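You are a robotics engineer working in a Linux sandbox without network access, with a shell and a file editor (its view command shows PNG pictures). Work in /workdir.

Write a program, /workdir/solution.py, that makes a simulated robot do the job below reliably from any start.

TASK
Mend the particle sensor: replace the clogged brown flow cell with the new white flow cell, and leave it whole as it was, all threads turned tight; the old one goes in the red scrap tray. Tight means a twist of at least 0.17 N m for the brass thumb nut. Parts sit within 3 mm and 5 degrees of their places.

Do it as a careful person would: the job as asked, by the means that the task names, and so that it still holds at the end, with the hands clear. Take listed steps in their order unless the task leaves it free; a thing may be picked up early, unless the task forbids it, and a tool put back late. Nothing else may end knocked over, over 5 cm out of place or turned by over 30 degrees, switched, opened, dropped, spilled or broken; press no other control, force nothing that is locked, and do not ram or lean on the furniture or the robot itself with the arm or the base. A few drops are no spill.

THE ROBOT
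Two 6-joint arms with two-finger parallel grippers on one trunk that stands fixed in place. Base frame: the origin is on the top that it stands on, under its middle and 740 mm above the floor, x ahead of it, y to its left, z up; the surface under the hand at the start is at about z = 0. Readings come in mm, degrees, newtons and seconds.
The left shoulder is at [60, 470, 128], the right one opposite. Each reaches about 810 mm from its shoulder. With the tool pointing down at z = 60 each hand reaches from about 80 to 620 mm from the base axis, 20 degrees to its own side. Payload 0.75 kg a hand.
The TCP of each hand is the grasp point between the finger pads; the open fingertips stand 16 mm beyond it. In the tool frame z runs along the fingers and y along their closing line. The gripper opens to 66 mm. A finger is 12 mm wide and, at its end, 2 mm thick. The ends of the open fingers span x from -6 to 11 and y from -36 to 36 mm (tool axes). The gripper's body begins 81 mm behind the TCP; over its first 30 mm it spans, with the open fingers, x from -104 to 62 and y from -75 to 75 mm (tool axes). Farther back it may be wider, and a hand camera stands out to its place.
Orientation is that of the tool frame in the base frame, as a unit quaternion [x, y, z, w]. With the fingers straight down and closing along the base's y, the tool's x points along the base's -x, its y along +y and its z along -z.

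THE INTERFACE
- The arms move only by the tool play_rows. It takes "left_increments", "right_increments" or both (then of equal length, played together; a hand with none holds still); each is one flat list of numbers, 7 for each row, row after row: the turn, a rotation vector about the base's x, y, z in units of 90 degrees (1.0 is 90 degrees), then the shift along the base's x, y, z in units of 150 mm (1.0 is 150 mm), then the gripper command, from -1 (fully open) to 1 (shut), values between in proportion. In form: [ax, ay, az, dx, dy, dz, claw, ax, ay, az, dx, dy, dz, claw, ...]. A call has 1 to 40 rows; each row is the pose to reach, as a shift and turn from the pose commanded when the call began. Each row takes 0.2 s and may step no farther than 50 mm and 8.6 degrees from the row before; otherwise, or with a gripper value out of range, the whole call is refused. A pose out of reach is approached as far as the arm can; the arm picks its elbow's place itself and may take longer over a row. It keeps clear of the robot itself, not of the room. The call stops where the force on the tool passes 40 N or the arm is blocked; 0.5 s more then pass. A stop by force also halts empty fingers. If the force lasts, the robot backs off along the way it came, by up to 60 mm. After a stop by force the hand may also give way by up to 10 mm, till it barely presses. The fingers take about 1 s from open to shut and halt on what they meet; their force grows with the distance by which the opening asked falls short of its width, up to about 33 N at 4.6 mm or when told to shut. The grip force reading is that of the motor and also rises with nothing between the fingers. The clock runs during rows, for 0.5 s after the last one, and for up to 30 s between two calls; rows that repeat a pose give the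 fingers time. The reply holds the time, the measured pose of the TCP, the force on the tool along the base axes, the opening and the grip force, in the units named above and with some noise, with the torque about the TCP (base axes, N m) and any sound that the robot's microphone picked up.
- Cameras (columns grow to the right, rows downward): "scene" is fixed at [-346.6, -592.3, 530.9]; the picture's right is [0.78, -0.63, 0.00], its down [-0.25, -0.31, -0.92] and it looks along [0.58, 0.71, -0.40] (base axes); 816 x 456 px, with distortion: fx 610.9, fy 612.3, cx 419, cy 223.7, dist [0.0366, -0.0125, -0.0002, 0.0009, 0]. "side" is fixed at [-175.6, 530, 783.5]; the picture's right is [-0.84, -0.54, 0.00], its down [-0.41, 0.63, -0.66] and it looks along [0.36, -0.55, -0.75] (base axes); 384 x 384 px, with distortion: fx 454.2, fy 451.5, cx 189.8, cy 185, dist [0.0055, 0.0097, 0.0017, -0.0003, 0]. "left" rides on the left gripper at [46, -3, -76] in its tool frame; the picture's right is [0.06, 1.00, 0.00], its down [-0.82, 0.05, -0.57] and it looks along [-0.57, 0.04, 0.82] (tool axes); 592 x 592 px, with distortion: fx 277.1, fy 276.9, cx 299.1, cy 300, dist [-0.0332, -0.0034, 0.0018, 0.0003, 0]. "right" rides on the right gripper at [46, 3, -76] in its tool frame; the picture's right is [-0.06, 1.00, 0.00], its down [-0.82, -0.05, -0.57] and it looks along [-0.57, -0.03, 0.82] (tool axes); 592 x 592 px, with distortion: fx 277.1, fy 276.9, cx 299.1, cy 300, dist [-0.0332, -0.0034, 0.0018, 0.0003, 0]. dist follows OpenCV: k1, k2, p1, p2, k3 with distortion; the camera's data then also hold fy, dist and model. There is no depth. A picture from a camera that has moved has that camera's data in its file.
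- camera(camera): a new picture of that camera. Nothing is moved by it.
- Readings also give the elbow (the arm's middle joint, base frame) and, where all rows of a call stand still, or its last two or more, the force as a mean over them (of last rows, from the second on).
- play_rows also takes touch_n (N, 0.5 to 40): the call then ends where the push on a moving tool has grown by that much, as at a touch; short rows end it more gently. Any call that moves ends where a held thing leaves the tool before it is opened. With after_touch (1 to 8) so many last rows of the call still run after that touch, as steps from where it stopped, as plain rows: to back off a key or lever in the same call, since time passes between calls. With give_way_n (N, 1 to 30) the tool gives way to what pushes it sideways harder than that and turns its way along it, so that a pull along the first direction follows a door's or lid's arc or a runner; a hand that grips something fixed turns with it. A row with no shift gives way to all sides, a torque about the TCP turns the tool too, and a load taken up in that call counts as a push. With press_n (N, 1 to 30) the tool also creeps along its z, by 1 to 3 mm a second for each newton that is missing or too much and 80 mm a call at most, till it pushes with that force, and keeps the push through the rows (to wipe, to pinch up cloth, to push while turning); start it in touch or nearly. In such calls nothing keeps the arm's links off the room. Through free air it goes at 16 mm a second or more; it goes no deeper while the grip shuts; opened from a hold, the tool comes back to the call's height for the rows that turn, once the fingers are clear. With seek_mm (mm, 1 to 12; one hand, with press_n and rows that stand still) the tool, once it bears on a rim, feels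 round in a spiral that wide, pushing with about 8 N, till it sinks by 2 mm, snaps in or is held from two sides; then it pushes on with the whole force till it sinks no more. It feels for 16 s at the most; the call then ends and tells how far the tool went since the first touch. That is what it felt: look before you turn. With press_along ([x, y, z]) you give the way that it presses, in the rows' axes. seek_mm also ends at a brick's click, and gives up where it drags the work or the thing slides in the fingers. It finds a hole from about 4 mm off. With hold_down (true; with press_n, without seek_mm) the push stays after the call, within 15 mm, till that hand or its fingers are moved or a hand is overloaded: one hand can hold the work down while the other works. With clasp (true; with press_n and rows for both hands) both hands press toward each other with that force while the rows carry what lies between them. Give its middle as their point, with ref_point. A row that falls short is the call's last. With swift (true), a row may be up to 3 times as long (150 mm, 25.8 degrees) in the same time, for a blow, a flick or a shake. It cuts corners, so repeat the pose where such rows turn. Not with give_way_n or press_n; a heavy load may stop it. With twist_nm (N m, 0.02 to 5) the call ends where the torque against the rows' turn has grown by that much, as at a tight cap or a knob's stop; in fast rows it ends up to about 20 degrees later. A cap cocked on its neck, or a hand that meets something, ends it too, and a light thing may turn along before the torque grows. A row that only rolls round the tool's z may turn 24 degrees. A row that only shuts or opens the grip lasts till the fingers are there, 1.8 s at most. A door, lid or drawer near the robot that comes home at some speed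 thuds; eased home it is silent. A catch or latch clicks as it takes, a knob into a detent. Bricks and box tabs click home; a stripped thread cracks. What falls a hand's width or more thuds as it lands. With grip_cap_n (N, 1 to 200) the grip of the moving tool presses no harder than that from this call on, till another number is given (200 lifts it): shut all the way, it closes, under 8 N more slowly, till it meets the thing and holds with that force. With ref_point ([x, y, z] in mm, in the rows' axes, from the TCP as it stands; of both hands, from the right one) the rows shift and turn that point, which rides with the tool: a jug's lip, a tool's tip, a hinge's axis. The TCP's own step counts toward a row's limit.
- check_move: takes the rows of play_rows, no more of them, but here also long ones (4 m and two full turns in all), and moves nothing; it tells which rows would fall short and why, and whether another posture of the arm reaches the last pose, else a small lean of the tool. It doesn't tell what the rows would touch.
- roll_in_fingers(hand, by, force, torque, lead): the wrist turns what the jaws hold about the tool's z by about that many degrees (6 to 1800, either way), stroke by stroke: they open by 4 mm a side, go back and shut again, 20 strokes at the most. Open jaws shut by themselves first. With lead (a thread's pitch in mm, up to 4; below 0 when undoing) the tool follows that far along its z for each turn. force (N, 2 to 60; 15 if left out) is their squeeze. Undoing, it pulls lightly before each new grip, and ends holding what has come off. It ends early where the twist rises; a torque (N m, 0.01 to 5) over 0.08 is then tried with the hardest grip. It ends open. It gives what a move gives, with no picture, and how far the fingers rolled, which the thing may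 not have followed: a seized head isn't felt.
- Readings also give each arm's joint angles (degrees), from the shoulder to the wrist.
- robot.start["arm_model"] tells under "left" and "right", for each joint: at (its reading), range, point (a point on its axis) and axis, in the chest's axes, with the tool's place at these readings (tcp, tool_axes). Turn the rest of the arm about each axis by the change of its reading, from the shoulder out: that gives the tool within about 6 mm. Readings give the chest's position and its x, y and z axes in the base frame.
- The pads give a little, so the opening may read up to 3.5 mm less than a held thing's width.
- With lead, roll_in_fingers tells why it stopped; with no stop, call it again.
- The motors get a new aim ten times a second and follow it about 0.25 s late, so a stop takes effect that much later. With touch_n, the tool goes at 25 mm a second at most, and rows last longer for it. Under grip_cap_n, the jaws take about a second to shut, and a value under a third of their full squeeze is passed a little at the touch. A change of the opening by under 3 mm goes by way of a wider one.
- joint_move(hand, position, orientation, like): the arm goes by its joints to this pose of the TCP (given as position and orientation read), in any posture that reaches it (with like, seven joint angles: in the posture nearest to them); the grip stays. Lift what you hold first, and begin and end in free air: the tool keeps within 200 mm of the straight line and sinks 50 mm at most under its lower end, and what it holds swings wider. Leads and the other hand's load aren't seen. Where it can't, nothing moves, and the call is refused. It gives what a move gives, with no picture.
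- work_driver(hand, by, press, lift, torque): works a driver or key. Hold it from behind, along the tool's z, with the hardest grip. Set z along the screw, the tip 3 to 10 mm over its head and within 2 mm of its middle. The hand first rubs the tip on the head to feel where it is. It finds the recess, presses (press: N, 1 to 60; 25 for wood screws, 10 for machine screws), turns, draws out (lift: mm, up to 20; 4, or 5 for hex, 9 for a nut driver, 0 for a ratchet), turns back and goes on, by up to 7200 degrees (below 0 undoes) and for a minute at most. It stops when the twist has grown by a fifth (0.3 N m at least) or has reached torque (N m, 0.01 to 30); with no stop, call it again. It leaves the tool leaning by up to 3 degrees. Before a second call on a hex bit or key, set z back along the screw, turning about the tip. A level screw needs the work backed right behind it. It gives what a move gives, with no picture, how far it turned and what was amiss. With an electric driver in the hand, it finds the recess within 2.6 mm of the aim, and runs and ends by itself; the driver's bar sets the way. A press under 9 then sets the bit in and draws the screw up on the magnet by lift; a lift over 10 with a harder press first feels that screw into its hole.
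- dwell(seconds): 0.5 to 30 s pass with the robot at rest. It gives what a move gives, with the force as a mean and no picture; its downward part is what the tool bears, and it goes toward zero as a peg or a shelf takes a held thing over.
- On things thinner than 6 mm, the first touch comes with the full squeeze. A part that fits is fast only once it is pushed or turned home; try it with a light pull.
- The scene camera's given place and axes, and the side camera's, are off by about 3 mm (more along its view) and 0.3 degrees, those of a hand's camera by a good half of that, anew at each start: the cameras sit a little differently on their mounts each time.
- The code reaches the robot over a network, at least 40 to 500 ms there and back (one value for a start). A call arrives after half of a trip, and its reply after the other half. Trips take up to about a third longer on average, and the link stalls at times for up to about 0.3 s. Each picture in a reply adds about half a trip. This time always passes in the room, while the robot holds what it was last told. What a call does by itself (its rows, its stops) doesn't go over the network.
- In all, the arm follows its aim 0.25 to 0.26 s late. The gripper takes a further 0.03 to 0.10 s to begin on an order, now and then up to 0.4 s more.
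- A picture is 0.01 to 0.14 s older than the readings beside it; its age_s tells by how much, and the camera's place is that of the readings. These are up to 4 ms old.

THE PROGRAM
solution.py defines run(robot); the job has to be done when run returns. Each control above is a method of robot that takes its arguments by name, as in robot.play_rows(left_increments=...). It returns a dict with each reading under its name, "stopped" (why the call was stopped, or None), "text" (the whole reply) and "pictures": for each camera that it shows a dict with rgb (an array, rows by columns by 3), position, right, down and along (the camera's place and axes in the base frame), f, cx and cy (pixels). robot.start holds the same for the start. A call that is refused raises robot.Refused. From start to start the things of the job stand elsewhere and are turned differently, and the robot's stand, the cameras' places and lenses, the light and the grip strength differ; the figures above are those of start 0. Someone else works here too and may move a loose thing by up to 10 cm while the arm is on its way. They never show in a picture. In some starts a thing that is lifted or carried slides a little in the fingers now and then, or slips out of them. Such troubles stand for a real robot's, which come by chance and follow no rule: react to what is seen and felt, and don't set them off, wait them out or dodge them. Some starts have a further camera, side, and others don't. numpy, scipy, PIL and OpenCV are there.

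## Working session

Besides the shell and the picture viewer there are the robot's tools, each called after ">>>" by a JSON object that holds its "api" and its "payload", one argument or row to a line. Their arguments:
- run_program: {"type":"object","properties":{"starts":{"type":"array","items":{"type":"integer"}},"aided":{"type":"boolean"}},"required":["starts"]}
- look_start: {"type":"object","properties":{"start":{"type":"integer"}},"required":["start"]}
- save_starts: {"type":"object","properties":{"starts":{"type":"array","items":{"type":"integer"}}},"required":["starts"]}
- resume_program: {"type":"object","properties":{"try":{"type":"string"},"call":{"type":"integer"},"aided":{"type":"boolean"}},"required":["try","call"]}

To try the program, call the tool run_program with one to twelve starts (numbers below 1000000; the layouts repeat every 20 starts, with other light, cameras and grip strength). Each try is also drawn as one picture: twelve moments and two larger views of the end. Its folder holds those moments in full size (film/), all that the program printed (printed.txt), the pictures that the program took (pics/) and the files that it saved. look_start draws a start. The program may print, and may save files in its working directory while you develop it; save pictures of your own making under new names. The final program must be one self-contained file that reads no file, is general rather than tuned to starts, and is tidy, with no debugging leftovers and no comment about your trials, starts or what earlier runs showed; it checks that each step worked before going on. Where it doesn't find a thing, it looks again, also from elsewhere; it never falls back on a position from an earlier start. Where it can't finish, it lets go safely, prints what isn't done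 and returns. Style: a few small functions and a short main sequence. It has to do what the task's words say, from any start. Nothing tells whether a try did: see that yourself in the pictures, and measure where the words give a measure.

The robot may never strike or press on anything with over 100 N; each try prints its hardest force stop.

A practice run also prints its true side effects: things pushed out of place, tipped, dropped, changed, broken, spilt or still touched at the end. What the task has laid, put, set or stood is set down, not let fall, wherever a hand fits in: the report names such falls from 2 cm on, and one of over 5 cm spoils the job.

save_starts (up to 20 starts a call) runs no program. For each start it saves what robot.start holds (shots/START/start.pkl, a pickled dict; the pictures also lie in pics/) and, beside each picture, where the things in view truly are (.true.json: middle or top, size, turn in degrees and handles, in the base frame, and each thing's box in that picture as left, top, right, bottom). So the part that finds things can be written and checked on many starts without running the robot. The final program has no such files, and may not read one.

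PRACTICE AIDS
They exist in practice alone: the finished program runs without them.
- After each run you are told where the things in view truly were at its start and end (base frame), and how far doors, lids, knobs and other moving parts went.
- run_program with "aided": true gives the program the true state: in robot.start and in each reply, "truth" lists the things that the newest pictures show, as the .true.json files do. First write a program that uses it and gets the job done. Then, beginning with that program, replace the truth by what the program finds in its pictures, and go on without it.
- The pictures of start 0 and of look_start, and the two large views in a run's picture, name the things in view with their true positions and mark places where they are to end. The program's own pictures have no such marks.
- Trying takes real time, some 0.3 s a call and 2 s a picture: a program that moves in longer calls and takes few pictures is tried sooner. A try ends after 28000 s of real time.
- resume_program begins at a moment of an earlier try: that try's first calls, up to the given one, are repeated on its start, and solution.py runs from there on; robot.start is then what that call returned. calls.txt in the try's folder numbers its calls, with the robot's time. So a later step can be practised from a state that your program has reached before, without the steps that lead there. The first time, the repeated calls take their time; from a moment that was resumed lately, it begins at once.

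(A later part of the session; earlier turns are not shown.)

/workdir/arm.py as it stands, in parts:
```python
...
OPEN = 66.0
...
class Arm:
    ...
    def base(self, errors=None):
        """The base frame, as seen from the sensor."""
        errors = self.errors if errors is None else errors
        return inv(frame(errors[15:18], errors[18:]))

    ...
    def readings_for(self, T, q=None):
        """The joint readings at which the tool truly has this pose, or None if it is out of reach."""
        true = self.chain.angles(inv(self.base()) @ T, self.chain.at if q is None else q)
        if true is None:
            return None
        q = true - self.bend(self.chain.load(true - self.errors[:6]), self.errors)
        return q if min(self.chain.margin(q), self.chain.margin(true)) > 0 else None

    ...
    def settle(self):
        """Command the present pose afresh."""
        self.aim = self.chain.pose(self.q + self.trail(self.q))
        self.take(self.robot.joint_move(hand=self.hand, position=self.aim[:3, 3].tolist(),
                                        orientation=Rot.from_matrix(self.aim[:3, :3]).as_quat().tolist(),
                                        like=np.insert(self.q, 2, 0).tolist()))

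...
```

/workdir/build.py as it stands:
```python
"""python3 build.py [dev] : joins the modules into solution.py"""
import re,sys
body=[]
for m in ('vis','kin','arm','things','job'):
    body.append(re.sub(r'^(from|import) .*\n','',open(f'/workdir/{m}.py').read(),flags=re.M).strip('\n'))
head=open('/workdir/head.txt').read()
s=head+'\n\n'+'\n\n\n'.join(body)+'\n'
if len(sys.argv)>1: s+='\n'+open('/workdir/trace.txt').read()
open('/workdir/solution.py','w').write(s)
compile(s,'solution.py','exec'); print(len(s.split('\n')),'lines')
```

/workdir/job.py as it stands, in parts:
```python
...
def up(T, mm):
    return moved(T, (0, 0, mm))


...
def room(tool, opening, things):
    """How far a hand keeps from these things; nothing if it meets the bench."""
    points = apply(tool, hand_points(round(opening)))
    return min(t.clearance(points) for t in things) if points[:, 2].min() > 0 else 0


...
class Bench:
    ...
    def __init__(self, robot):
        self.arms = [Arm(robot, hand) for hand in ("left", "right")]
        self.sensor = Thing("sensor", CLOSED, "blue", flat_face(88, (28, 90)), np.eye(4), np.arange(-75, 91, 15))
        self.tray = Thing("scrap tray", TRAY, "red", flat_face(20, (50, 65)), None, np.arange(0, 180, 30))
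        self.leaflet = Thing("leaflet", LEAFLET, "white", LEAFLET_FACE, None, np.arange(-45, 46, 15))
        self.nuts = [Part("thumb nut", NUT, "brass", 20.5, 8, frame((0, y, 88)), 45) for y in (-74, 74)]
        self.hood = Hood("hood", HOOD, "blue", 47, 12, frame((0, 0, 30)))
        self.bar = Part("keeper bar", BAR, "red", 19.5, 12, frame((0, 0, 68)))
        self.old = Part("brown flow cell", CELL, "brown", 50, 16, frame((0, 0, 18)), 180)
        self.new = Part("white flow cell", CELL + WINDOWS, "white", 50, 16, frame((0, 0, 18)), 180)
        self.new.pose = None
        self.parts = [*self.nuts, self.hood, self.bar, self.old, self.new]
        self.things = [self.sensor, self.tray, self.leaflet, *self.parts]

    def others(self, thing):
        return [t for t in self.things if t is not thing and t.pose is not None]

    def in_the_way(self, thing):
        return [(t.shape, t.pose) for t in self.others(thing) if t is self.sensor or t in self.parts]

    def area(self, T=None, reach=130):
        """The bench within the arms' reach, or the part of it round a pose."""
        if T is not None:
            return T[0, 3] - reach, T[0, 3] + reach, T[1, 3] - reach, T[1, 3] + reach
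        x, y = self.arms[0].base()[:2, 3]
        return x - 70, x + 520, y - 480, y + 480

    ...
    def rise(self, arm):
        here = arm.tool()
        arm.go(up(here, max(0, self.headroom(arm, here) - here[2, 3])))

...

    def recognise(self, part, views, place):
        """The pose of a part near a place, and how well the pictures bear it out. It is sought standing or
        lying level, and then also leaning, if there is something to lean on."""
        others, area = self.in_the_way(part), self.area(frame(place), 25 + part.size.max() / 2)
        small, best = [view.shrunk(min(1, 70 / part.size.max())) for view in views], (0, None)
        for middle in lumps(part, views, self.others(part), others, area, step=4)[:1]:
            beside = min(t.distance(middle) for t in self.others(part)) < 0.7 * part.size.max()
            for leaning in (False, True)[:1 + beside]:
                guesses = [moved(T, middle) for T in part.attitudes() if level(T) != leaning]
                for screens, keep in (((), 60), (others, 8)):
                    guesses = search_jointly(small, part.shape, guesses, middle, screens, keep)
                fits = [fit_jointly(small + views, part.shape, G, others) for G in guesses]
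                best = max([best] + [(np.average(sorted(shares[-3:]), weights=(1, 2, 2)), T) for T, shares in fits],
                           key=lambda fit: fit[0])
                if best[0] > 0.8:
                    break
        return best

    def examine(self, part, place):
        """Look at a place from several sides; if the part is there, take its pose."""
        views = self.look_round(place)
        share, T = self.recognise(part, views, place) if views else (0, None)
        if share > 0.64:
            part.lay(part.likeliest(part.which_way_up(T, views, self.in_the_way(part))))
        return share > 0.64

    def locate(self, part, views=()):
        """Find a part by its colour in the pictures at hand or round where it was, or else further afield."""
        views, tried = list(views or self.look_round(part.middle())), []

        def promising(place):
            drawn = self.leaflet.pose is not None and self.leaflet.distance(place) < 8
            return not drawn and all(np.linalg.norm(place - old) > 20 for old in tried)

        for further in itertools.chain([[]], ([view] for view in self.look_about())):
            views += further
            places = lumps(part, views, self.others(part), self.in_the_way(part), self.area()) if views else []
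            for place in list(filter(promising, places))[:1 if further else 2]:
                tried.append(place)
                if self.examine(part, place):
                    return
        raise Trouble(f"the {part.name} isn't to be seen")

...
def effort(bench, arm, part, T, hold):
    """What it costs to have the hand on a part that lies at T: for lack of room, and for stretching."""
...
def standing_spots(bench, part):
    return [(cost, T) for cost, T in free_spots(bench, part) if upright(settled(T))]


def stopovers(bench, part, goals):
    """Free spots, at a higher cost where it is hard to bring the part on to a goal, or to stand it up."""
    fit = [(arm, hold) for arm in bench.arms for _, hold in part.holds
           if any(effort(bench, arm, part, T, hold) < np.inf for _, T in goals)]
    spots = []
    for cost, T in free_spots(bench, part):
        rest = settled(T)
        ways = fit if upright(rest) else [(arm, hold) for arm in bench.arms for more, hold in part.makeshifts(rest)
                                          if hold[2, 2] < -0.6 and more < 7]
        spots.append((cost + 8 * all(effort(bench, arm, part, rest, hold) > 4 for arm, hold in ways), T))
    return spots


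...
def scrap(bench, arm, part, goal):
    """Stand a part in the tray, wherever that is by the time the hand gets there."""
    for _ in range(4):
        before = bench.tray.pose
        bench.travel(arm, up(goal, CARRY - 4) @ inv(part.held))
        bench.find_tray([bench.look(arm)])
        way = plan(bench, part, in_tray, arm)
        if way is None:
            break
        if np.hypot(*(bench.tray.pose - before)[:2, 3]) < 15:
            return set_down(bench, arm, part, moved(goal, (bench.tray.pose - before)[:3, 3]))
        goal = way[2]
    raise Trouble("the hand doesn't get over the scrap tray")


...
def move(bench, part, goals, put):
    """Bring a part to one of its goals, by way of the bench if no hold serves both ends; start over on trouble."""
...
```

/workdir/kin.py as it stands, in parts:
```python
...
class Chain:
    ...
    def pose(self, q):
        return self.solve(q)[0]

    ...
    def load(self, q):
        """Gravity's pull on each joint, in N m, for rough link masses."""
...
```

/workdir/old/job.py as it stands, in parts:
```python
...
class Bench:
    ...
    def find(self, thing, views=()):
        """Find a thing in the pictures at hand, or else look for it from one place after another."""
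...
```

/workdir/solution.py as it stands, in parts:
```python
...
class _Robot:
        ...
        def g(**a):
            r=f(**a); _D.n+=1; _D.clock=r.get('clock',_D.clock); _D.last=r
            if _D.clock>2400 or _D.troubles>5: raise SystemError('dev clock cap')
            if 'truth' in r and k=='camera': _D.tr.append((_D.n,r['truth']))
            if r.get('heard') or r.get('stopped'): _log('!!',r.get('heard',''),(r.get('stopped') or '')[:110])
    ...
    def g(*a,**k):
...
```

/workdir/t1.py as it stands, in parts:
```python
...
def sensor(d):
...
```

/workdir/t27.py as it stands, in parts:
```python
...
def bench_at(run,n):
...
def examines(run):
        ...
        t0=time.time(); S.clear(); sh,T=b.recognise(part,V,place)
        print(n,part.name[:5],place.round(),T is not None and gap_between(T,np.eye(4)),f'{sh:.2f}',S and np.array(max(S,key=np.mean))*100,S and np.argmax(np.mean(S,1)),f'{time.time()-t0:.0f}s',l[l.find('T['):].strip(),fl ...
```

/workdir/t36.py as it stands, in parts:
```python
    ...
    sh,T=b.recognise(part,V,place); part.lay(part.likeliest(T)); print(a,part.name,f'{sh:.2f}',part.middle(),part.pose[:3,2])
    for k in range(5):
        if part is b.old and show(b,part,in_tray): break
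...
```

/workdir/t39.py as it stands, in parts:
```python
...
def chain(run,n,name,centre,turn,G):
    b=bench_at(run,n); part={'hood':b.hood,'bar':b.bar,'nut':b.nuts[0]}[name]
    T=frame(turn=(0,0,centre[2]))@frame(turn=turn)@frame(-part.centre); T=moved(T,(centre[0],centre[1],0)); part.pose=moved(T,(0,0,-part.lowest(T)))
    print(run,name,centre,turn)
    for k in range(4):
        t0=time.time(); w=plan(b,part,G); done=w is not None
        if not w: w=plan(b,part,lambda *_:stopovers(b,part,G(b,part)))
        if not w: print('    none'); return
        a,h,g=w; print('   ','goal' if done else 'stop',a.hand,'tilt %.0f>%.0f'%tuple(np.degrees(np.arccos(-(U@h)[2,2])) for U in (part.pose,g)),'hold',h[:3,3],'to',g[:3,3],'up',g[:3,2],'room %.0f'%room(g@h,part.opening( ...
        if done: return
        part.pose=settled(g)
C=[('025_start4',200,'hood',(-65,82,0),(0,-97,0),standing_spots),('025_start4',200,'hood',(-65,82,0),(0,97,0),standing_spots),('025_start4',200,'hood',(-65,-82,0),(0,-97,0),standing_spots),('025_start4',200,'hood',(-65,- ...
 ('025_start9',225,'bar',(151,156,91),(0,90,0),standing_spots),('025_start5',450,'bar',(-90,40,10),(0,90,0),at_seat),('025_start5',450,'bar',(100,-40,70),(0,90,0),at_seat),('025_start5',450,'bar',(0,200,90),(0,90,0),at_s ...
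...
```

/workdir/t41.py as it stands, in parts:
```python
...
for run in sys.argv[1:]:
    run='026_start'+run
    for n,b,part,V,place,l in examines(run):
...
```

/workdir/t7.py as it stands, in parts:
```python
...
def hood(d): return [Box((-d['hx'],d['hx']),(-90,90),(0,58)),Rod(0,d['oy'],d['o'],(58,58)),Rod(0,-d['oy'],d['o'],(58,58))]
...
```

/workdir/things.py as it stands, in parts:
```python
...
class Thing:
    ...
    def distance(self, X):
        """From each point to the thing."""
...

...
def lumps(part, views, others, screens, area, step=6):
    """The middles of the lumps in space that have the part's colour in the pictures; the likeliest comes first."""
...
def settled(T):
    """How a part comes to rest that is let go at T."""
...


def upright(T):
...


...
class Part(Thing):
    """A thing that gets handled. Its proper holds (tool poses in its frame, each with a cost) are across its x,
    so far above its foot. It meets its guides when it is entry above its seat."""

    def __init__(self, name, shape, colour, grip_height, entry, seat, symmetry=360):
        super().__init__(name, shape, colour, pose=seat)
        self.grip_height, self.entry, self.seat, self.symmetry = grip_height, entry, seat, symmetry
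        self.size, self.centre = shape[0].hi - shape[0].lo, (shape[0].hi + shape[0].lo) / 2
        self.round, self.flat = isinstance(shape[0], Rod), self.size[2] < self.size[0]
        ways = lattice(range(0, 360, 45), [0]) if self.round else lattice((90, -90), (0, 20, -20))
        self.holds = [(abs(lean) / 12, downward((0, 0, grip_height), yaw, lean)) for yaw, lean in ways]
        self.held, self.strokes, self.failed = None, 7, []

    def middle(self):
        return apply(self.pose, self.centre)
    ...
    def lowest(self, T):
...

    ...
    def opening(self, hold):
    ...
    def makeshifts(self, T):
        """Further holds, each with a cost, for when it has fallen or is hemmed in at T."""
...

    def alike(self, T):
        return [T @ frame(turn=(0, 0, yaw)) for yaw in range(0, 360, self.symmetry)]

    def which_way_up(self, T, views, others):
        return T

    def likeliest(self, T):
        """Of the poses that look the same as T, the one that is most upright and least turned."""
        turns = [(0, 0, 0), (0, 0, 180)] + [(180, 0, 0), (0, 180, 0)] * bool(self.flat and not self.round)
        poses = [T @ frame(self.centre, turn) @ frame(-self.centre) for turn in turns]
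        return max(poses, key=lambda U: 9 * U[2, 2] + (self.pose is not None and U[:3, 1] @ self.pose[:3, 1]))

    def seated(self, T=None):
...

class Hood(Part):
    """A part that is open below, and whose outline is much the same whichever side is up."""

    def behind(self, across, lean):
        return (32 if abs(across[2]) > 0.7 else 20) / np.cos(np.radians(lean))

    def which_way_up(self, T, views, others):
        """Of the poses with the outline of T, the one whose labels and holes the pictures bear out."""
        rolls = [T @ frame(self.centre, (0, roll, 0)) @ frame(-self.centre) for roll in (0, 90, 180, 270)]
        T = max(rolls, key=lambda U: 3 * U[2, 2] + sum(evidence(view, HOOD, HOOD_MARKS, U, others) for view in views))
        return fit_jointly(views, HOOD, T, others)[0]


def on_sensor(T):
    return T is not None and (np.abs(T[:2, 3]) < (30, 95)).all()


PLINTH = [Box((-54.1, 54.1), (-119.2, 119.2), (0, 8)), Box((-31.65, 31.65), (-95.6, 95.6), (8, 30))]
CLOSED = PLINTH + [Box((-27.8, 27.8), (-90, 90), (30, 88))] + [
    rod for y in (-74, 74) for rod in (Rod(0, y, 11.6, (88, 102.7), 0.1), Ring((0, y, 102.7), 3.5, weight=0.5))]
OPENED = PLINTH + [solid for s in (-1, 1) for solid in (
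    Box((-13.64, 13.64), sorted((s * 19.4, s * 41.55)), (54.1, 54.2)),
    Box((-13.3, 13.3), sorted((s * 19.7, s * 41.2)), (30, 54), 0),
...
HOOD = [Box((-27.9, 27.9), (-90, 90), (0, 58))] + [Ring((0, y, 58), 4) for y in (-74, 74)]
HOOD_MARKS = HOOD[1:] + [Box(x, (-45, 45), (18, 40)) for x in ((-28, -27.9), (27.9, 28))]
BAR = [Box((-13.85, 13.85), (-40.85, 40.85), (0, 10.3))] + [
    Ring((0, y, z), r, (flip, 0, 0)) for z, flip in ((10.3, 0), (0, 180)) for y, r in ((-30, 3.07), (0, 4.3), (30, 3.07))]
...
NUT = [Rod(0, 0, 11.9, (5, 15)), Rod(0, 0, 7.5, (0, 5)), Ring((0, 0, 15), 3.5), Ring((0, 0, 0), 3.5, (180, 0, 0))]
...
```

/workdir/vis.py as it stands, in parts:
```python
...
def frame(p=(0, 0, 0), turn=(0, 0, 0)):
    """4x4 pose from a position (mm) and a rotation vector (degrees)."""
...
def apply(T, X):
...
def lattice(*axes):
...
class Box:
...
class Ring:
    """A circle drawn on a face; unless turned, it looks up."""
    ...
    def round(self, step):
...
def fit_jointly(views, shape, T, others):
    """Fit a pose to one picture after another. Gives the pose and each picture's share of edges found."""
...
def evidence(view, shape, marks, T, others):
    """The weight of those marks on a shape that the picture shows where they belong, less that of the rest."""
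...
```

```bash
cd /workdir && python3 - <<'EOF'
s=open('things.py').read()
s=s.replace('''        self.held, self.strokes, self.failed = None, 7, []

''','''        self.held, self.failed = None, []

''')
s=s.replace('''    so far above its foot. It meets its guides when it is entry above its seat."""

''','''    so far above its foot. It meets its guides when it is entry above its seat."""

    marks, twins = (), ()

''')
s=s.replace('''    def which_way_up(self, T, views, others):
        return T

''','''    def which_way_up(self, T, views, others):
        """Of T and its twins, which have much the same outline, the pose whose marks the pictures bear out."""
        def support(U):
            return 3 * U[2, 2] + sum(evidence(view, self.shape, self.marks, U, others) for view in views)

        best = max([T] + [T @ twin for twin in self.twins], key=support) if self.twins else T
        return T if best is T else fit_jointly(views, self.shape, best, others)[0]

''')
a=s.index('class Hood(Part):'); b=s.index('def on_sensor')
s=s[:a]+s[b:]
s=s.replace('''HOOD_MARKS = HOOD[1:] + [Box(x, (-45, 45), (18, 40)) for x in ((-28, -27.9), (27.9, 28))]
''','')
s+='''

class Hood(Part):
    """It is open below and has a label on either side. From its side, it has to be stood on end first."""

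    marks = HOOD[1:] + [Box(x, (-45, 45), (18, 40)) for x in ((-28, -27.9), (27.9, 28))]
    twins = [frame((0, 0, 29), (0, roll, 0)) @ frame((0, 0, -29)) for roll in (90, 180, 270)]

    def behind(self, across, lean):
        return (32 if abs(across[2]) > 0.7 else 20) / np.cos(np.radians(lean))

    def rests(self):
        return [(cost + 14 * abs(T[2, 0]), T) for cost, T in super().rests()]


class Nut(Part):
    """It has a collar below. strokes: how many it takes at the least to come off its stud."""

    marks = NUT[2:] + [Ring((0, 0, z), 7.5, (180, 0, 0), weight) for z, weight in ((0, 1), (5, 0.5))]
    twins = [frame((0, 0, 20), (180, 0, 0))]
    strokes = 7
'''
open('things.py','w').write(s)
s=open('job.py').read()
s=s.replace('[Part("thumb nut"','[Nut("thumb nut"')
s=s.replace('''    def recognise(self, part, views, place):''','''    def could_lie(self, part, place):
        """Whether a part's middle can be there: with something under it, and not within the hood."""
        below = place - lattice([0], [0], np.arange(0, part.size.max() + 12, 3))
        borne = below[-1, 2] < 0 or min(t.distance(below).min() for t in self.others(part)) < 3
        return borne and (part is self.hood or self.hood.distance(place) > 2)

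    def lumps_of(self, part, views, area, step=6):
        places = lumps(part, views, self.others(part), self.in_the_way(part), area, step) if views else []
        return [place for place in places if self.could_lie(part, place)]

    def recognise(self, part, views, place):''')
s=s.replace("for middle in lumps(part, views, self.others(part), others, area, step=4)[:1]:","for middle in self.lumps_of(part, views, area, step=4)[:1]:")
s=s.replace('''                best = max([best] + [(np.average(sorted(shares[-3:]), weights=(1, 2, 2)), T) for T, shares in fits],
                           key=lambda fit: fit[0])
''','''                best = max([best] + [(np.average(sorted(shares[-3:]), weights=(1, 2, 2)), T) for T, shares in fits
                                     if self.could_lie(part, apply(T, part.centre))], key=lambda fit: fit[0])
''')
s=s.replace("share, T = self.recognise(part, views, place) if views else (0, None)","share, T = self.recognise(part, views, place)")
s=s.replace('''            places = lumps(part, views, self.others(part), self.in_the_way(part), self.area()) if views else []
            for place in list(filter(promising, places))[:1 if further else 2]:
''','''            for place in list(filter(promising, self.lumps_of(part, views, self.area())))[:1 if further else 2]:
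''')
s=s.replace('''        ways = fit if upright(rest) else [(arm, hold) for arm in bench.arms for more, hold in part.makeshifts(rest)
                                          if hold[2, 2] < -0.6 and more < 7]
''','''        righting = [] if upright(rest) else sorted(part.makeshifts(rest), key=lambda way: way[0])
        righting = [hold for _, hold in righting if hold[2, 2] < -0.6][:4]
        ways = fit if upright(rest) else itertools.product(bench.arms, righting)
''')
open('job.py','w').write(s)
EOF
cat > t42.py <<'EOF'
from t27 import *
np.set_printoptions(precision=1)
for run in sys.argv[2:]:
    run='026_start'+run
    for n,b,part,V,place,l in examines(run):
        if not re.search(sys.argv[1],part.name): continue
        if run.endswith('start2') and n>150: continue
        sh,T=b.recognise(part,V,place); O=b.in_the_way(part); ok=b.could_lie(part,place)
        if T is None or sh<=.64: print(run[9:],n,ok,'none',f'{sh:.2f}',l.split()[3]); continue
        U=part.which_way_up(T,V,O)
        print(run[9:],n,ok,f'{sh:.2f}','same' if U is T else 'FLIP',apply(U,part.centre).round(),U[:3,2],f'low{part.lowest(U):.1f}',l[l.find('T['):].strip(),flush=True)
EOF
R=($(ls -d runs/026_start* | sed 's/.*start//')); (python3 t42.py nut ${R[@]:0:6} & python3 t42.py nut ${R[@]:6}; wait) 2>&1 | cut -c1-200; (python3 t39.py 0 & python3 t39.py 1; wait) 2>&1 | cut -c1-200 | head -20
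```

```text
18 109 True 0.79 same [ -16. -229.    5.] [ 0. -0. -1.] low-0.6 T[0, 74]z88y0t0 T[-16, -229]z0y70t180
0 163 True 0.95 same [104.  98.   9.] [ 0.1 -0.   1. ] low-1.3 T[104, 97]z0y-33t0 T[-128, -183]z0y-2t0
0 561 True 0.96 same [ 85. 178.   9.] [ 0. -0.  1.] low-1.0 T[85, 178]z0y-39t0 T[0, -74]z88y117t0
2 109 False none 0.00 True
2 125 False none 0.00 True
2 144 False none 0.00 True
3 174 False none 0.00 False
3 182 False none 0.00 False
3 195 True 0.93 same [-68.  81.   9.] [0.1 0.  1. ] low-1.2 T[-68, 82]z0y165t0 T[-126, -122]z0y-31t0
1 171 True 0.96 same [-17. 112.  17.] [0. 0. 1.] low7.0 T[-17, 112]z8y95t0 T[91, -176]z0y-34t0
4 480 True 0.86 same [ 161. -300.    5.] [-0. -0. -1.] low-0.4 T[-58, 184]z0y195t0 T[158, -300]z0y-15t180
9 570 True 0.74 FLIP [  90. -151.   10.] [ 1.  -0.1 -0. ] low-2.1 T[-56, 190]z0y-34t0 T[87, -150]z-3y175t90
14 108 False none 0.49 True
14 124 True 0.94 same [-108. -145.    9.] [ 0.1 -0.   1. ] low-1.8 T[0, 74]z88y0t0 T[-108, -146]z0y143t0
9 654 True 0.75 FLIP [   1. -188.    5.] [-0. -0. -1.] low-0.1 T[-56, 190]z0y-34t0 T[1, -187]z0y-29t180
15 482 True 0.93 same [  22. -159.    8.] [ 0. -0.  1.] low-1.8 T[-122, 134]z0y2t0 T[23, -159]z0y65t0
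9 678 True 0.76 FLIP [  -1. -188.    1.] [-0.  0. -1.] low-5.1 T[-56, 190]z0y-34t0 T[1, -187]z0y-29t180
16 546 True 0.94 same [  0. 193.   9.] [ 0. -0.  1.] low-1.4 T[-1, 193]z0y22t0 T[0, -74]z88y157t0
9 699 True 0.77 FLIP [   1. -187.    5.] [-0.   0.1 -1. ] low-0.6 T[-56, 190]z0y-34t0 T[1, -187]z0y-29t180
17 168 True 0.82 same [ 19. 196.   4.] [-0. -0. -1.] low-1.8 T[18, 196]z0y81t180 T[78, -184]z0y-7t0
9 720 True 0.75 FLIP [   1. -187.    5.] [-0.  0. -1.] low-0.5 T[-56, 190]z0y-34t0 T[1, -187]z0y-29t180
9 741 True 0.77 FLIP [  -1. -187.    1.] [ 0. -0. -1.] low-4.4 T[-56, 190]z0y-34t0 T[1, -187]z0y-29t180
9 762 True 0.84 same [   1. -188.    5.] [-0. -0. -1.] low-0.3 T[-56, 190]z0y-34t0 T[1, -187]z0y-29t180
025_start4 hood (-65, 82, 0) (0, -97, 0)
    stop left tilt 45>45 hold [32. 77. 29.] to [-149.2  214.4   90. ] up [0. 1. 0.] room 60 low 151.4 2s
025_start4 hood (-65, 82, 0) (0, 97, 0)
    stop left tilt 45>45 hold [-32.  77.  29.] to [-149.2  214.4   90. ] up [0. 1. 0.] room 60 low 151.4 2s
    stop left tilt 0>0 hold [ 0. 65. 29.] to [-149.2  214.4   90. ] up [0. 1. 0.] room 60 low 139.0 2s
    stop left tilt 0>0 hold [ 0. 65. 29.] to [-149.2  214.4   90. ] up [0. 1. 0.] room 60 low 139.0 2s
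    stop left tilt 0>0 hold [ 0. 65. 29.] to [-149.2  214.4   90. ] up [0. 1. 0.] room 60 low 139.0 2s
    stop left tilt 0>0 hold [ 0. 65. 29.] to [-149.2  214.4   90. ] up [0. 1. 0.] room 60 low 139.0 2s
    stop left tilt 0>0 hold [ 0. 65. 29.] to [-149.2  214.4   90. ] up [0. 1. 0.] room 60 low 139.0 2s
    stop left tilt 0>0 hold [ 0. 65. 29.] to [-149.2  214.4   90. ] up [0. 1. 0.] room 60 low 139.0 2s
025_start4 hood (-65, -82, 0) (0, -97, 0)
    stop right tilt 45>45 hold [ 32. -32.  29.] to [ 105.  -238.1   90. ] up [-0. -1.  0.] room 4 low 106.4 2s
025_start4 hood (-65, -82, 0) (0, 97, 0)
    stop right tilt 45>45 hold [-32. -32.  29.] to [ 104.8 -296.1   90. ] up [0. 1. 0.] room 4 low 106.4 2s
    goal right tilt 45>45 hold [ -0. -65.  49.] to [ 104.9 -267.1    0. ] up [0. 0. 1.] room 37 low 33.4 0s
025_start9 bar (151, 156, 91) (0, 90, 0)
    goal left tilt 20>41 hold [-11.3  24.5   5.2] to [ 38.7 218.9  11.2] up [-0.6 -0.6  0.6] room 8 low 1.9 1s
    stop right tilt 0>0 hold [  0. -77.  29.] to [ 104.7 -356.1   90. ] up [0. 1. 0.] room 56 low 151.0 2s
    goal right tilt 45>45 hold [ -0. -65.  49.] to [ 104.9 -267.1    0. ] up [0. 0. 1.] room 35 low 29.9 0s
025_start5 bar (100, -40, 70) (0, 90, 0)
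```

```bash
cd /workdir && cat > t43.py <<'EOF'
from t36 import *
b=bench_at('025_start4',200); part=b.hood
T=frame((-149.2,214.4,90),(-90,0,0)); print(T[:3,2]); part.pose=T
print(apply(b.arms[0].base(),(60,470,128)))
for c,h in sorted(part.makeshifts(T),key=lambda w:w[0]):
    if h[2,2]<-0.6:
        tool=T@h; a=b.arms[0]; q=a.readings_for(tool)
        print(c,h[:3,3],'tool z',tool[:3,2],'x',tool[:3,0],q,[round(effort(b,a,part,T,h),1) for a in b.arms], sum(effort(b,a,part,G,h)<99 for _,G in standing_spots(b,part)))
EOF
python3 t43.py
```

```text
[0. 1. 0.]
[-88.6 518.3 128.2]
8.25 [  0. -65.  49.] tool z [-0.  -0.7 -0.7] x [-0.  -0.7  0.7] [ 117.9  -42.   149.7  -33.8   36.9 -129.8] [np.float64(4.5), inf] 0
8.25 [  0. -65.  49.] tool z [ 0.  -0.7 -0.7] x [-0.   0.7 -0.7] [117.8 -42.  149.7 -33.6  36.9  50. ] [np.float64(0.3), inf] 0
```

```bash
cd /workdir && cat >> t43.py <<'EOF'
for c,G in standing_spots(b,part):
    a=b.arms[0]; tool=G@h
    if G[1,3]>0: print(f'{c:.1f}',G[:3,3].round(),tool[:3,2],'room',round(room(tool,66,b.others(part))),a.readings_for(tool),a.effort(tool,b.others(part)),a.effort(up(tool,114)))
print([(t.name,t.pose[:3,3].round()) for t in b.others(part)])
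EOF
python3 t43.py | tail -n +5 | cut -c1-330
```

```text
3.7 [-149.  243.    0.] [0.  0.7 0.7] room 0 None inf inf
3.7 [-149.  243.    0.] [-0.  -0.7  0.7] room 0 None inf inf
[('sensor', array([0., 0., 0.])), ('scrap tray', array([-28., 329.,   0.])), ('leaflet', array([ 146., -123.,    0.])), ('thumb nut', array([  13., -194.,   -1.])), ('thumb nut', array([-59., 183.,   1.])), ('keeper bar', array([ 0.,  0., 68.])), ('brown flow cell', array([ 0.,  0., 18.])), ('white flow cell', array([-107., -202
```

```bash
cd /workdir && python3 - <<'EOF'
s=open('t43.py').read()
s=s.replace("for c,G in standing_spots(b,part):","for h in [h for c,h in part.makeshifts(T) if h[2,2]<-0.6]:\n  for c,G in standing_spots(b,part):")
s=s.replace("if G[1,3]>0: print","if 1: print").replace("print([(t.name","#")
open('t43.py','w').write(s)
EOF
python3 t43.py | tail -n +5 | cut -c1-150 | awk 'NR<=12 || NR>36 && NR<42'; python3 t43.py | wc -l
```

```text
3.7 [-149.  243.    0.] [ 0.   0.7 -0.7] room 0 [  96.9   35.6   83.1    6.8  107.  -174.2] inf inf
3.7 [-149.  243.    0.] [-0.  -0.7 -0.7] room 22 [131.  -32.2 169.8 -79.5  29.7 111.1] inf 0.14396246724410008
4.1 [ 105. -267.    0.] [ 0.   0.7 -0.7] room 35 None inf inf
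4.1 [ 105. -267.    0.] [-0.  -0.7 -0.7] room 7 None inf inf
4.2 [ 105. -327.    0.] [ 0.   0.7 -0.7] room 34 None inf inf
4.2 [ 105. -327.    0.] [-0.  -0.7 -0.7] room 13 None inf inf
3.7 [-149.  243.    0.] [ 0.   0.7 -0.7] room 0 [ 96.9  35.6  83.1   6.8 107.    5.8] inf inf
3.7 [-149.  243.    0.] [-0.  -0.7 -0.7] room 0 [131.  -32.1 169.8 -79.7  29.8 -68.7] inf 0.3057467108165015
4.1 [ 105. -267.    0.] [ 0.   0.7 -0.7] room 37 None inf inf
4.1 [ 105. -267.    0.] [-0.  -0.7 -0.7] room 7 None inf inf
4.2 [ 105. -327.    0.] [ 0.   0.7 -0.7] room 36 None inf inf
4.2 [ 105. -327.    0.] [-0.  -0.7 -0.7] room 13 None inf inf
16
```

```bash
cd /workdir && cat > e2.py <<'EOF'
def experiment(r,b):
    b.sensor.colour=None
    for a in b.arms: a.busy=False; a.settle()
    arm=b.arms[1]; arm.busy=True; arm.opening=OPEN
    b.hood.pose=frame((-143,-102.2,0))
    b.rise(arm)
    b.locate(b.hood)
    move(b,b.hood,standing_spots,set_down)
EOF
python3 build.py dev; grep -n -E "^ ?24[0-3] " runs/026_start19/log.txt | cut -c1-200; for s in 1 17; do grep -E "DROP|examine:|plan:|TROUBLE| move " runs/026_start$s/log.txt | grep -A7 "DROP hood" | cut -c1-210; done
```

```text
1739 lines
180: 241   582    go: R tool[-229.4 -88.3 150. ]y-0 off [-0.8 -0.7 0.5 0.1 0.1 0.1] 
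181: 242   582   examine: True hood [-143. -102.2 28.8 -2.3 -90. -2.3] [85.7 98.8 98.3] T[-173, -102]z0y-3t90
182: 242   582  plan: (R tool[23.9 0. 29. ]y23 lean90 [-220. -96.1 13.1 43.3 -0.1 174.3])
 407   925   DROP hood [-5.3 -3.6 114. 0. -0. -0.4] row 24 of call 7 13
 408   928   TROUBLE in go the hood slipped from the fingers
 426   978   examine: True hood tool[-226. -43.6 26.9]y-10 [81. 82.5 80.8] T[-196, -51]z0y-10t180
 426   978  plan: None
 426   978  plan: (R [-23.9 -0. 29. -69.3 69.3 -69.3] lean90 [-160.2 -94.6 13.1 0.3 27.9 -1.1])
 441  1008  plan: None
 441  1008  plan: (R [-23.9 -0. 29. -69.3 69.3 -69.3] lean90 [-160.2 -94.6 13.1 0.3 27.9 -1.1])
 483  1112    examine: True hood tool[-214.5 -96.2 28.1]y-1 [99.6 91.7 100. ] T[-186, -97]z0y-1t90
 215   519   DROP hood [-84.6 -87. 113.8 -0.3 -0. 0.3] row 25 of call 5 17
 216   521   TROUBLE in go the hood slipped from the fingers
 233   567   examine: True hood tool[-80.3 -106.3 26.9]y55 [94.3 78.1 78.5] T[-97, -131]z0y55t180
 233   567  plan: (R [23.9 0. 29. -69.3 -69.3 69.3] lean90 [-204.4 -197.1 13.1 43.3 -0.1 174.6])
 276   680    examine: True hood tool[-257.9 -202.4 27.7]y-180 [99.8 98.4 100. ] T[-229, -202]z0y180t90
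 276   680   TROUBLE in set_down the hood doesn't stand where it was put
 279   686  plan: (R [23.9 -0. 29. -69.3 -69.3 69.3] lean90 [-204.4 -197.1 13.1 43.3 -0.1 174.6])
 293   713   TROUBLE in go the hood slipped from the fingers
```

>>> {"api": "resume_program", "payload": {
  "try": "026_start19",
  "call": 242,
  "aided": true
}}

```text
start 19: the program crashed; ended at 1044 s after 257 calls; force stops 0; side effects: none; picture: runs/028_start19/film.png
truly, at the start (base frame, mm): white flow cell middle [297.0, -97.0, 31.0], turned -100.0 degrees; blue sensor hood middle [195.0, -100.0, 59.0], turned -90.0 degrees; brass thumb nut middle [195.0, -26.0, 95.0], turned -90.0 degrees; brass thumb nut middle [195.0, -174.0, 95.0], turned -90.0 degrees; scrap top [252.0, 243.0, 4.0], turned -55.0 degrees; sensor leaflet middle [522.0, -175.0, 133.0], turned -93.0 degrees; sealed swab carton middle [555.0, 350.0, 28.0], turned -85.0 degrees; red scrap tray middle [252.0, 243.0, 14.0], turned -55.0 degrees; sealed gasket carton middle [545.0, 790.0, 30.0], turned -96.0 degrees
truly, at the end (base frame, mm): white flow cell middle [297.0, -97.0, 31.0], turned -100.0 degrees; red keeper bar middle [195.0, -100.0, 73.0], turned -90.0 degrees; blue sensor hood middle [-9.0, -200.0, 28.0], turned -90.0 degrees; brass thumb nut middle [78.0, -169.0, 8.0], turned -11.0 degrees; brass thumb nut middle [198.0, -290.0, 8.0], turned -124.0 degrees; clogged brown flow cell middle [195.0, -100.0, 49.0], turned -90.0 degrees; scrap top [252.0, 243.0, 4.0], turned -55.0 degrees; red scrap tray middle [252.0, 243.0, 14.0], turned -55.0 degrees
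Traceback (most recent call last):
  File "solution.py", line 1736, in run
    try: _run(_Robot(robot)) if robot.start.get('clock',0)<1 else _resume(robot)
                                                                  ~~~~~~~^^^^^^^
  File "solution.py", line 1729, in _resume
    _D.move=cfg.get('move',0)-1; exec(open('/workdir/'+cfg['code']).read(),_G); experiment(r,b)
                                                                                ~~~~~~~~~~^^^^^
  File "<string>", line 8, in experiment
  File "solution.py", line 1653, in g
    try: r=f(*a,**k)
           ~^^^^^^^^
  File "solution.py", line 1591, in move
    raise Trouble(f"the {part.name} couldn't be moved")
<run_path>.Trouble: the hood couldn't be moved
```

```bash
cd /workdir; grep -v " go: " runs/028_start19/log.txt | cut -c1-220 | head -40
```

```text
   0     0 cwd /workdir/runs/028_start19 {}
 169   586 locate hood
 177   614  examine hood [-167. -99.8 40.8]
 185   642  examine: True hood [-143.2 -101.9 28.8 -2.3 -90. -2.3] [96.8 98.7 96. ] T[-173, -102]z0y-3t90
 185   642 move hood standing_spots set_down cpu 2.68
 185   642  plan: None
 185   642  plan: (R tool[32. 0. 29.]y97 lean90 [-177.5 -96.3 27.9 -0.3 -90. -0.3])
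 190   657  check: True hood tool[-144. -101.4 28.3]y-3 1.00 T[-173, -102]z0y-3t90
 192   660  check: True hood [-144.3 -101.3 28.6 -2.3 -90. -2.3] 0.36 T[-173, -102]z0y-3t90
 194   665  holding: True 56.80 58.00
 196   668  draw: tool[-173.4 -99.9 71. ]y87 [0.6 1.1 -4.3]
 197   668  regard: [0.6 -0.2 -0.6 -0. -0.3 -0.5] tool[-144.3 -101.8 39.7]y-3 [100. 100. 96.7 100. ] 56.80 T[-173, -103]z10y-3t90
 197   668  set_down  R hood [-177.5 -96.3 27.9 -0.3 -90. -0.3]
 201   676   regard: [0.7 -0.2 -0.6 -0.1 -0.3 -0.5] [-177.4 -93.5 69.6 0. -89.8 -0.2] [99.7 99.7 100. 99.7] 56.80 T[-206, -96]z40y0t90
 207   687   lower: True [-179.2 -93.7 29.  0.5 -89.7 -0.7] [0.5 1.8 15.8] T[-207, -96]z0y0t90
 207   687   let_go  R hood [-179.2 -93.7 29. -0.3 -90. -0.3]
 211   692    check: True hood [-178.3 -94. 28.7 -0.3 -90. -0.3] 1.00 T[-207, -96]z0y0t90
 211   692  plan: None
 211   692  plan: (R tool[32. 0. 29.]y179 lean90 [-177.5 -96.3 27.9 -0.3 -90. -0.3])
 215   700  check: True hood [-178.2 -93.6 28.4 -0.3 -90. -0.3] 0.99 T[-207, -96]z0y0t90
 218   704  check: True hood [-178.5 -94.2 29.2 -0.2 -90. -0.2] 0.36 T[-207, -96]z0y0t90
 220   710  holding: True 56.60 58.00
 222   713  draw: tool[-205.7 -94.5 72.3]y89 [-0.7 0.3 -5.3]
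 223   713  regard: [0.8 -0.2 -0.2 0.2 -0.3 -0.1] tool[-176.5 -95.6 40.5]y-0 [96. 96. 96.1 96.1] 56.60 T[-205, -98]z10y-1t90
 223   713  set_down  R hood [-177.5 -96.3 27.9 -0.3 -90. -0.3]
 225   716   regard: [0.8 -0.2 -0.2 0.2 -0.3 -0.1] tool[-176.3 -98.7 66.1]y-0 [98.3 98.3 98.8 98.8] 56.60 T[-205, -101]z35y0t91
 230   725   lower: True [-178.6 -95.9 29.  0.1 -89.6 -0.5] [0.7 -3.6 16.4] T[-207, -98]z0y0t90
 230   725   let_go  R hood [-178.6 -95.9 29. -0.3 -90. -0.3]
 234   730    check: True hood [-177.8 -95.6 28.3 -0.2 -90. -0.2] 1.00 T[-207, -98]z0y0t90
 234   730  plan: None
 234   730  plan: (R tool[32. 0. 29.]y0 lean90 [-177.5 -96.3 27.9 -0.3 -90. -0.3])
 238   738  check: True hood tool[-177.6 -95.5 28.4]y-0 0.99 T[-207, -98]z0y0t90
 240   741  check: True hood [-177.9 -95.9 29.2 -0.2 -90. -0.2] 0.40 T[-207, -98]z0y0t90
 242   746  holding: True 57.40 58.00
 244   749  draw: tool[-205.9 -97.5 72.4]y90 [0.1 0.3 -4.6]
 245   749  regard: [0.1 0.2 0.4 -0.1 -0.4 0.3] tool[-177.1 -97.6 40. ]y-0 [95.9 91.4 95.9 96.1] 57.40 T[-206, -100]z10y0t90
 245   749  set_down  R hood [-177.5 -96.3 27.9 -0.3 -90. -0.3]
 247   752   regard: [-0. 0.2 0.4 -0.1 -0.4 0.3] tool[-177.2 -97.2 66.9]y-0 [100. 100. 99.7 99.7] 57.40 T[-206, -99]z37y0t90
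 252   761   lower: True [-178.1 -97.3 29.2 -0.2 -89.9 -0.7] [-1.1 -1.8 15.9] T[-206, -100]z0y-1t90
 252   761   let_go  R hood [-178.1 -97.3 29.2 -0.3 -90. -0.3]
```

```bash
cd /workdir && cat > t43.py <<'EOF'
from t36 import *
b=bench_at('026_start19',170); part=b.hood
T=frame((-143.2,-101.9,28.8),(-2.3,-90,-2.3)); part.pose=T
S=stopovers(b,part,standing_spots(b,part))
print(sorted({(round(c,1),tuple(apply(G,part.centre).round()),round(G[2,1]),round(G[2,0])) for c,G in S})[:14])
for c,h in sorted(part.makeshifts(T),key=lambda w:w[0]):
    tool=T@h; a=b.arms[1]
    if abs(h[1,2])>0.6: print(c,h[:3,3],'tool z',tool[:3,2],'x',tool[:3,0],a.readings_for(tool),'room',round(room(tool,66,b.others(part))),round(effort(b,a,part,T,h),1), sorted(round(c+effort(b,a,part,G,h),1) for c,G in S if abs(G[2,1])>.9)[:2])
print([(t.name,t.pose[:3,3].round()) for t in b.others(part)])
EOF
python3 t43.py | sed 's/np.float64//g; s/array//g' | cut -c1-700
```

```text
[((2.3), ((-206.0), (-96.0), (29.0)), 0, 0), ((2.5), ((138.0), (-203.0), (29.0)), 0, 0), ((2.8), ((92.0), (-263.0), (29.0)), 0, 0), ((3.0), ((-54.0), (263.0), (29.0)), 0, 0), ((3.0), ((5.0), (187.0), (29.0)), 0, 0), ((3.0), ((156.0), (217.0), (29.0)), 0, 0), ((3.1), ((-129.0), (248.0), (29.0)), 0, 0), ((3.1), ((65.0), (187.0), (29.0)), 0, 0), ((3.3), ((-114.0), (308.0), (29.0)), 0, 0), ((3.4), ((92.0), (-323.0), (29.0)), 0, 0), ((3.4), ((125.0), (202.0), (29.0)), 0, 0), ((3.4), ((152.0), (-263.0), (29.0)), 0, 0), ((3.5), ((-189.0), (294.0), (29.0)), 0, 0), ((3.9), ((152.0), (-323.0), (29.0)), 0, 0)]
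6.251119 [ 32. -32.  29.] tool z [ 0.   0.7 -0.7] x [-0.  -0.7 -0.7] [117.6 -31.2 166.1 -77.3  21.  102.7] room 48 inf [(11.6), (11.9)]
6.251119 [32. 32. 29.] tool z [-0.  -0.7 -0.7] x [-0.  -0.7  0.7] [ 93.6  27.1  95.8   7.4 100.6   6.8] room 0 inf [(11.8), (12.4)]
6.251119 [32. 32. 29.] tool z [-0.  -0.7 -0.7] x [ 0.   0.7 -0.7] [  93.6   27.1   95.8    7.4  100.5 -173.2] room 25 inf [(11.7), (12.6)]
6.251119 [ 32. -32.  29.] tool z [ 0.   0.7 -0.7] x [0.  0.7 0.7] [117.6 -31.2 166.1 -77.6  21.1 -77. ] room 0 inf [(11.8), (11.8)]
8.251119 [ 32. -77.  29.] tool z [ 0.   0.7 -0.7] x [-0.  -0.7 -0.7] [136.6 -44.2 171.2 -59.9  37.1  97.3] room 4 inf [(11.6), (11.9)]
8.251119 [32. 77. 29.] tool z [-0.  -0.7 -0.7] x [-0.  -0.7  0.7] [ 93.   34.5  82.5   7.  106.4   6.8] room 0 inf [(11.8), (12.2)]
8.251119 [32. 77. 29.] tool z [-0.  -0.7 -0.7] x [ 0.   0.7 -0.7] [  93.    34.5   82.5    7.   106.3 -173.2] room 0 inf [(11.7), (12.5)]
8.251119 [ 32. -77.  29.] tool z [ 0.   0.7 -0.7] x [0.  0.7 0.7] [136.7 -44.1 171.2 -60.1  37.1 -82.6] room 0 inf [(11.8), (11.8)]
[('sensor', ([0., 0., 0.])), ('scrap tray', ([ 57., 352.,   0.])), ('leaflet', ([237., -64.,   0.])), ('thumb nut', ([   1., -189.,   -1.])), ('thumb nut', ([-117.,  -67.,    2.])), ('keeper bar', ([ 0.,  0., 68.])), ('brown flow cell', ([ 0.,  0., 18.])), ('white flow cell', ([102.,   2.,  -1.])), ('arm', ([-141.,  574.,   -0.])), ('arm', ([-131., -365.,    0.])), ('mast', ([-196.,  104.,   -0.]))]
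```

```bash
cd /workdir && python3 - <<'EOF'
s=open('job.py').read()
s=s.replace('''        righting = [] if upright(rest) else sorted(part.makeshifts(rest), key=lambda way: way[0])
        righting = [hold for _, hold in righting if hold[2, 2] < -0.6][:4]
        ways = fit if upright(rest) else itertools.product(bench.arms, righting)
''','''        ways = fit if upright(rest) else itertools.product(bench.arms, part.righting(rest))
''')
open('job.py','w').write(s)
s=open('things.py').read()
s=s.replace('''    def alike(self, T):''','''    def righting(self, T):
        """The handiest holds by which it can be turned from T to a better rest."""
        now = next(cost for cost, rest in self.rests() if rest[2, :3] @ T[2, :3] > 0.9)
        better = [rest for cost, rest in self.rests() if cost < now - 1]
        holds = [hold for _, hold in sorted(self.makeshifts(T), key=lambda way: way[0])]
        return [hold for hold in holds if any((rest @ hold)[2, 2] < -0.6 for rest in better)][:8]

    def alike(self, T):''')
open('things.py','w').write(s)
s=open('t39.py').read()
a=s.index('C=[')
s=s[:a]+'''C=[('026_start19',170,'hood',(-173,-102,-3),(0,-90,0),standing_spots),('026_start1',410,'hood',(-196,-51,-10),(0,180,0),at_seat),('026_start17',216,'hood',(-97,-131,55),(0,180,0),standing_spots),
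('026_start17',216,'hood',(-97,-131,55),(0,90,0),standing_spots),('026_start9',200,'hood',(-100,100,0),(0,90,0),standing_spots),('026_start9',510,'hood',(-100,100,0),(0,-90,0),at_seat),('026_start3',510,'hood',(100,100,20),(0,180,0),at_seat),('026_start4',510,'hood',(-90,0,0),(0,90,0),at_seat),
('026_start9',545,'nut',(90,-150,0),(0,90,0),at_seat),('026_start9',545,'nut',(90,-150,0),(0,180,0),at_seat)]
for c in C[int(sys.argv[1])::2]: chain(*c)
'''
s=s.replace("range(4):","range(5):").replace("print(run,name,centre,turn)","O=[f'{run} {name} {centre} {turn}']").replace("if not w: print('    none'); return","if not w: O.append('none'); break")
s=re.sub if 0 else s
open('t39.py','w').write(s)
EOF
python3 - <<'EOF'
s=open('/workdir/t39.py').read()
a=s.index("        a,h,g=w;"); b=s.index("C=[")
s=s[:a]+'''        a,h,g=w; O.append(f"{'GOAL' if done else ''}{a.hand[0].upper()} %.0f>%.0f"%tuple(np.degrees(np.arccos(-(U@h)[2,2])) for U in (part.pose,g))+f" to {apply(g,part.centre)[:2].round()} {'xyz'[np.abs(g[2,:3]).argmax()]}{'-'*(g[2,2]<-.9)} r{room(g@h,part.opening(h),b.others(part)):.0f} {time.time()-t0:.0f}s")
        if done: break
        part.pose=settled(g)
    print(' | '.join(O),flush=True)
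'''+s[b:]
s=s.replace("'-'*(g[2,2]<-.9)","'-'*int(g[2,2]<-.9)")
open('/workdir/t39.py','w').write(s)
EOF
cd /workdir; (python3 t39.py 0 & python3 t39.py 1; wait) 2>&1 | cut -c1-330
```

```text
026_start1 hood (-196, -51, -10) (0, 180, 0) | none
026_start17 hood (-97, -131, 55) (0, 90, 0) | R 45>45 to [-191. -197.] y r60 4s | GOALR 45>45 to [  64. -333.] z r34 1s
026_start19 hood (-173, -102, -3) (0, -90, 0) | R 0>0 to [ 138. -203.] x r60 4s | R 45>45 to [-206.  -96.] y r60 4s | GOALR 45>45 to [ 138. -203.] z r50 1s
026_start17 hood (-97, -131, 55) (0, 180, 0) | R 45>45 to [  64. -333.] y r60 4s | GOALR 45>45 to [  64. -333.] z r34 0s
026_start9 hood (-100, 100, 0) (0, -90, 0) | L 45>45 to [-145.  144.] y r60 2s | L 0>0 to [-145.  144.] y r60 2s | L 0>0 to [-145.  144.] y r60 2s | L 0>0 to [-145.  144.] y r60 2s | L 0>0 to [-145.  144.] y r60 2s
026_start4 hood (-90, 0, 0) (0, 90, 0) | R 45>45 to [-135. -148.] y r57 2s | R 45>45 to [-105. -208.] z r47 2s | GOALR 0>0 to [0. 0.] z r19 0s
026_start9 hood (-100, 100, 0) (0, 90, 0) | L 45>45 to [-145.  143.] y r47 3s | L 0>0 to [-145.  143.] y r60 3s | L 0>0 to [-145.  143.] y r60 3s | L 0>0 to [-145.  143.] y r60 3s | L 0>0 to [-145.  143.] y r60 3s
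026_start3 hood (100, 100, 20) (0, 180, 0) | L 45>45 to [-127.  237.] y r60 3s | R 45>45 to [-199.  -64.] z r35 3s | GOALR 0>0 to [0. 0.] z r19 0s
026_start9 nut (90, -150, 0) (0, 180, 0) | none
026_start9 nut (90, -150, 0) (0, 90, 0) | none
```

```bash
cd /workdir && cat kin.py | sed -n 1,74p | grep -n -E "range|margin|limit" ; python3 -c "
import pickle; s=pickle.load(open('runs/026_start9/start.pkl','rb')); print([j['range'] for j in s['arm_model']['left']['joints']] if 'joints' in s['arm_model']['left'] else s['arm_model']['left'].keys())"
cat > t43.py <<'EOF'
from t36 import *
b=bench_at('026_start9',510); part=b.hood
T=frame((-145,144,90),(-90,0,0)); part.pose=T; a=b.arms[0]
print(apply(a.base(),(60,470,128)),[(t.name,t.pose[:2,3].round()) for t in b.others(part)])
for h in part.righting(T):
  print('hold',h[:3,3],h[:3,0])
  for c,G in standing_spots(b,part):
    tool=G@h
    if G[1,3]>0: print(f'{c:.1f}',G[:2,3].round(),tool[:2,2],'room',round(room(tool,66,b.others(part))),a.readings_for(tool),round(a.effort(tool,b.others(part)),1),round(a.effort(up(tool,114)),1))
EOF
python3 t43.py | sed 's/np.float64//g; s/array//g' | cut -c1-400 | head -30
```

```text
13:        self.limits = np.array(model["range"])[USED]
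22:        for i in range(6):
37:        for _ in range(25):
46:    def margin(self, q):
47:        """Degrees left to the nearest end of a joint's range."""
48:        return min((q - self.limits[:, 0]).min(), (self.limits[:, 1] - q).min())
dict_keys(['at', 'range', 'point', 'axis', 'slides', 'tcp', 'tool_axes'])
[-81.7 418.4 127.9] [('sensor', ([0., 0.])), ('scrap tray', ([129., 299.])), ('leaflet', ([ 100., -119.])), ('thumb nut', ([ -73., -234.])), ('thumb nut', ([-56., 189.])), ('keeper bar', ([ 0., -0.])), ('brown flow cell', ([130., 298.])), ('white flow cell', ([-0., -0.])), ('arm', ([-64., 418.])), ('arm', ([ -89., -522.])), ('mast', ([-136.,  -50.]))]
hold [  0. -65.  49.] [-0.  -0.7 -0.7]
2.2 [-145.  144.] [0.  0.7] room 0 [  97.    35.4   84.     8.   104.5 -173.7] inf inf
2.2 [-145.  144.] [-0.  -0.7] room 25 [130.9 -32.5 170.5 -78.   27.1 111.1] inf 0.1
hold [  0. -65.  49.] [-0.   0.7  0.7]
2.2 [-145.  144.] [0.  0.7] room 0 [ 97.   35.4  83.9   8.  104.6   6.3] inf 0.0
2.2 [-145.  144.] [-0.  -0.7] room 0 [130.9 -32.4 170.6 -78.2  27.2 -68.7] inf 0.3
```

```bash
cd /workdir && python3 build.py dev
```

```text
1744 lines
```

>>> {"api": "resume_program", "payload": {
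  "try": "026_start19",
  "call": 242,
  "aided": true
}}

```text
start 19: the program ran to its end; ended at 816 s after 102 calls; force stops 0; side effects: none; picture: runs/029_start19/film.png
truly, at the start (base frame, mm): white flow cell middle [297.0, -97.0, 31.0], turned -100.0 degrees; blue sensor hood middle [195.0, -100.0, 59.0], turned -90.0 degrees; brass thumb nut middle [195.0, -26.0, 95.0], turned -90.0 degrees; brass thumb nut middle [195.0, -174.0, 95.0], turned -90.0 degrees; scrap top [252.0, 243.0, 4.0], turned -55.0 degrees; sensor leaflet middle [522.0, -175.0, 133.0], turned -93.0 degrees; sealed swab carton middle [555.0, 350.0, 28.0], turned -85.0 degrees; red scrap tray middle [252.0, 243.0, 14.0], turned -55.0 degrees; sealed gasket carton middle [545.0, 790.0, 30.0], turned -96.0 degrees
truly, at the end (base frame, mm): white flow cell middle [297.0, -97.0, 31.0], turned -100.0 degrees; red keeper bar middle [195.0, -100.0, 73.0], turned -90.0 degrees; blue sensor hood middle [335.0, -304.0, 29.0], turned -92.0 degrees; brass thumb nut middle [78.0, -169.0, 8.0], turned -11.0 degrees; brass thumb nut middle [198.0, -290.0, 8.0], turned -124.0 degrees; clogged brown flow cell middle [195.0, -100.0, 49.0], turned -90.0 degrees; scrap top [252.0, 243.0, 4.0], turned -55.0 degrees; sensor leaflet middle [522.0, -175.0, 133.0], turned -93.0 degrees; red scrap tray middle [252.0, 243.0, 14.0], turned -55.0 degrees
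```

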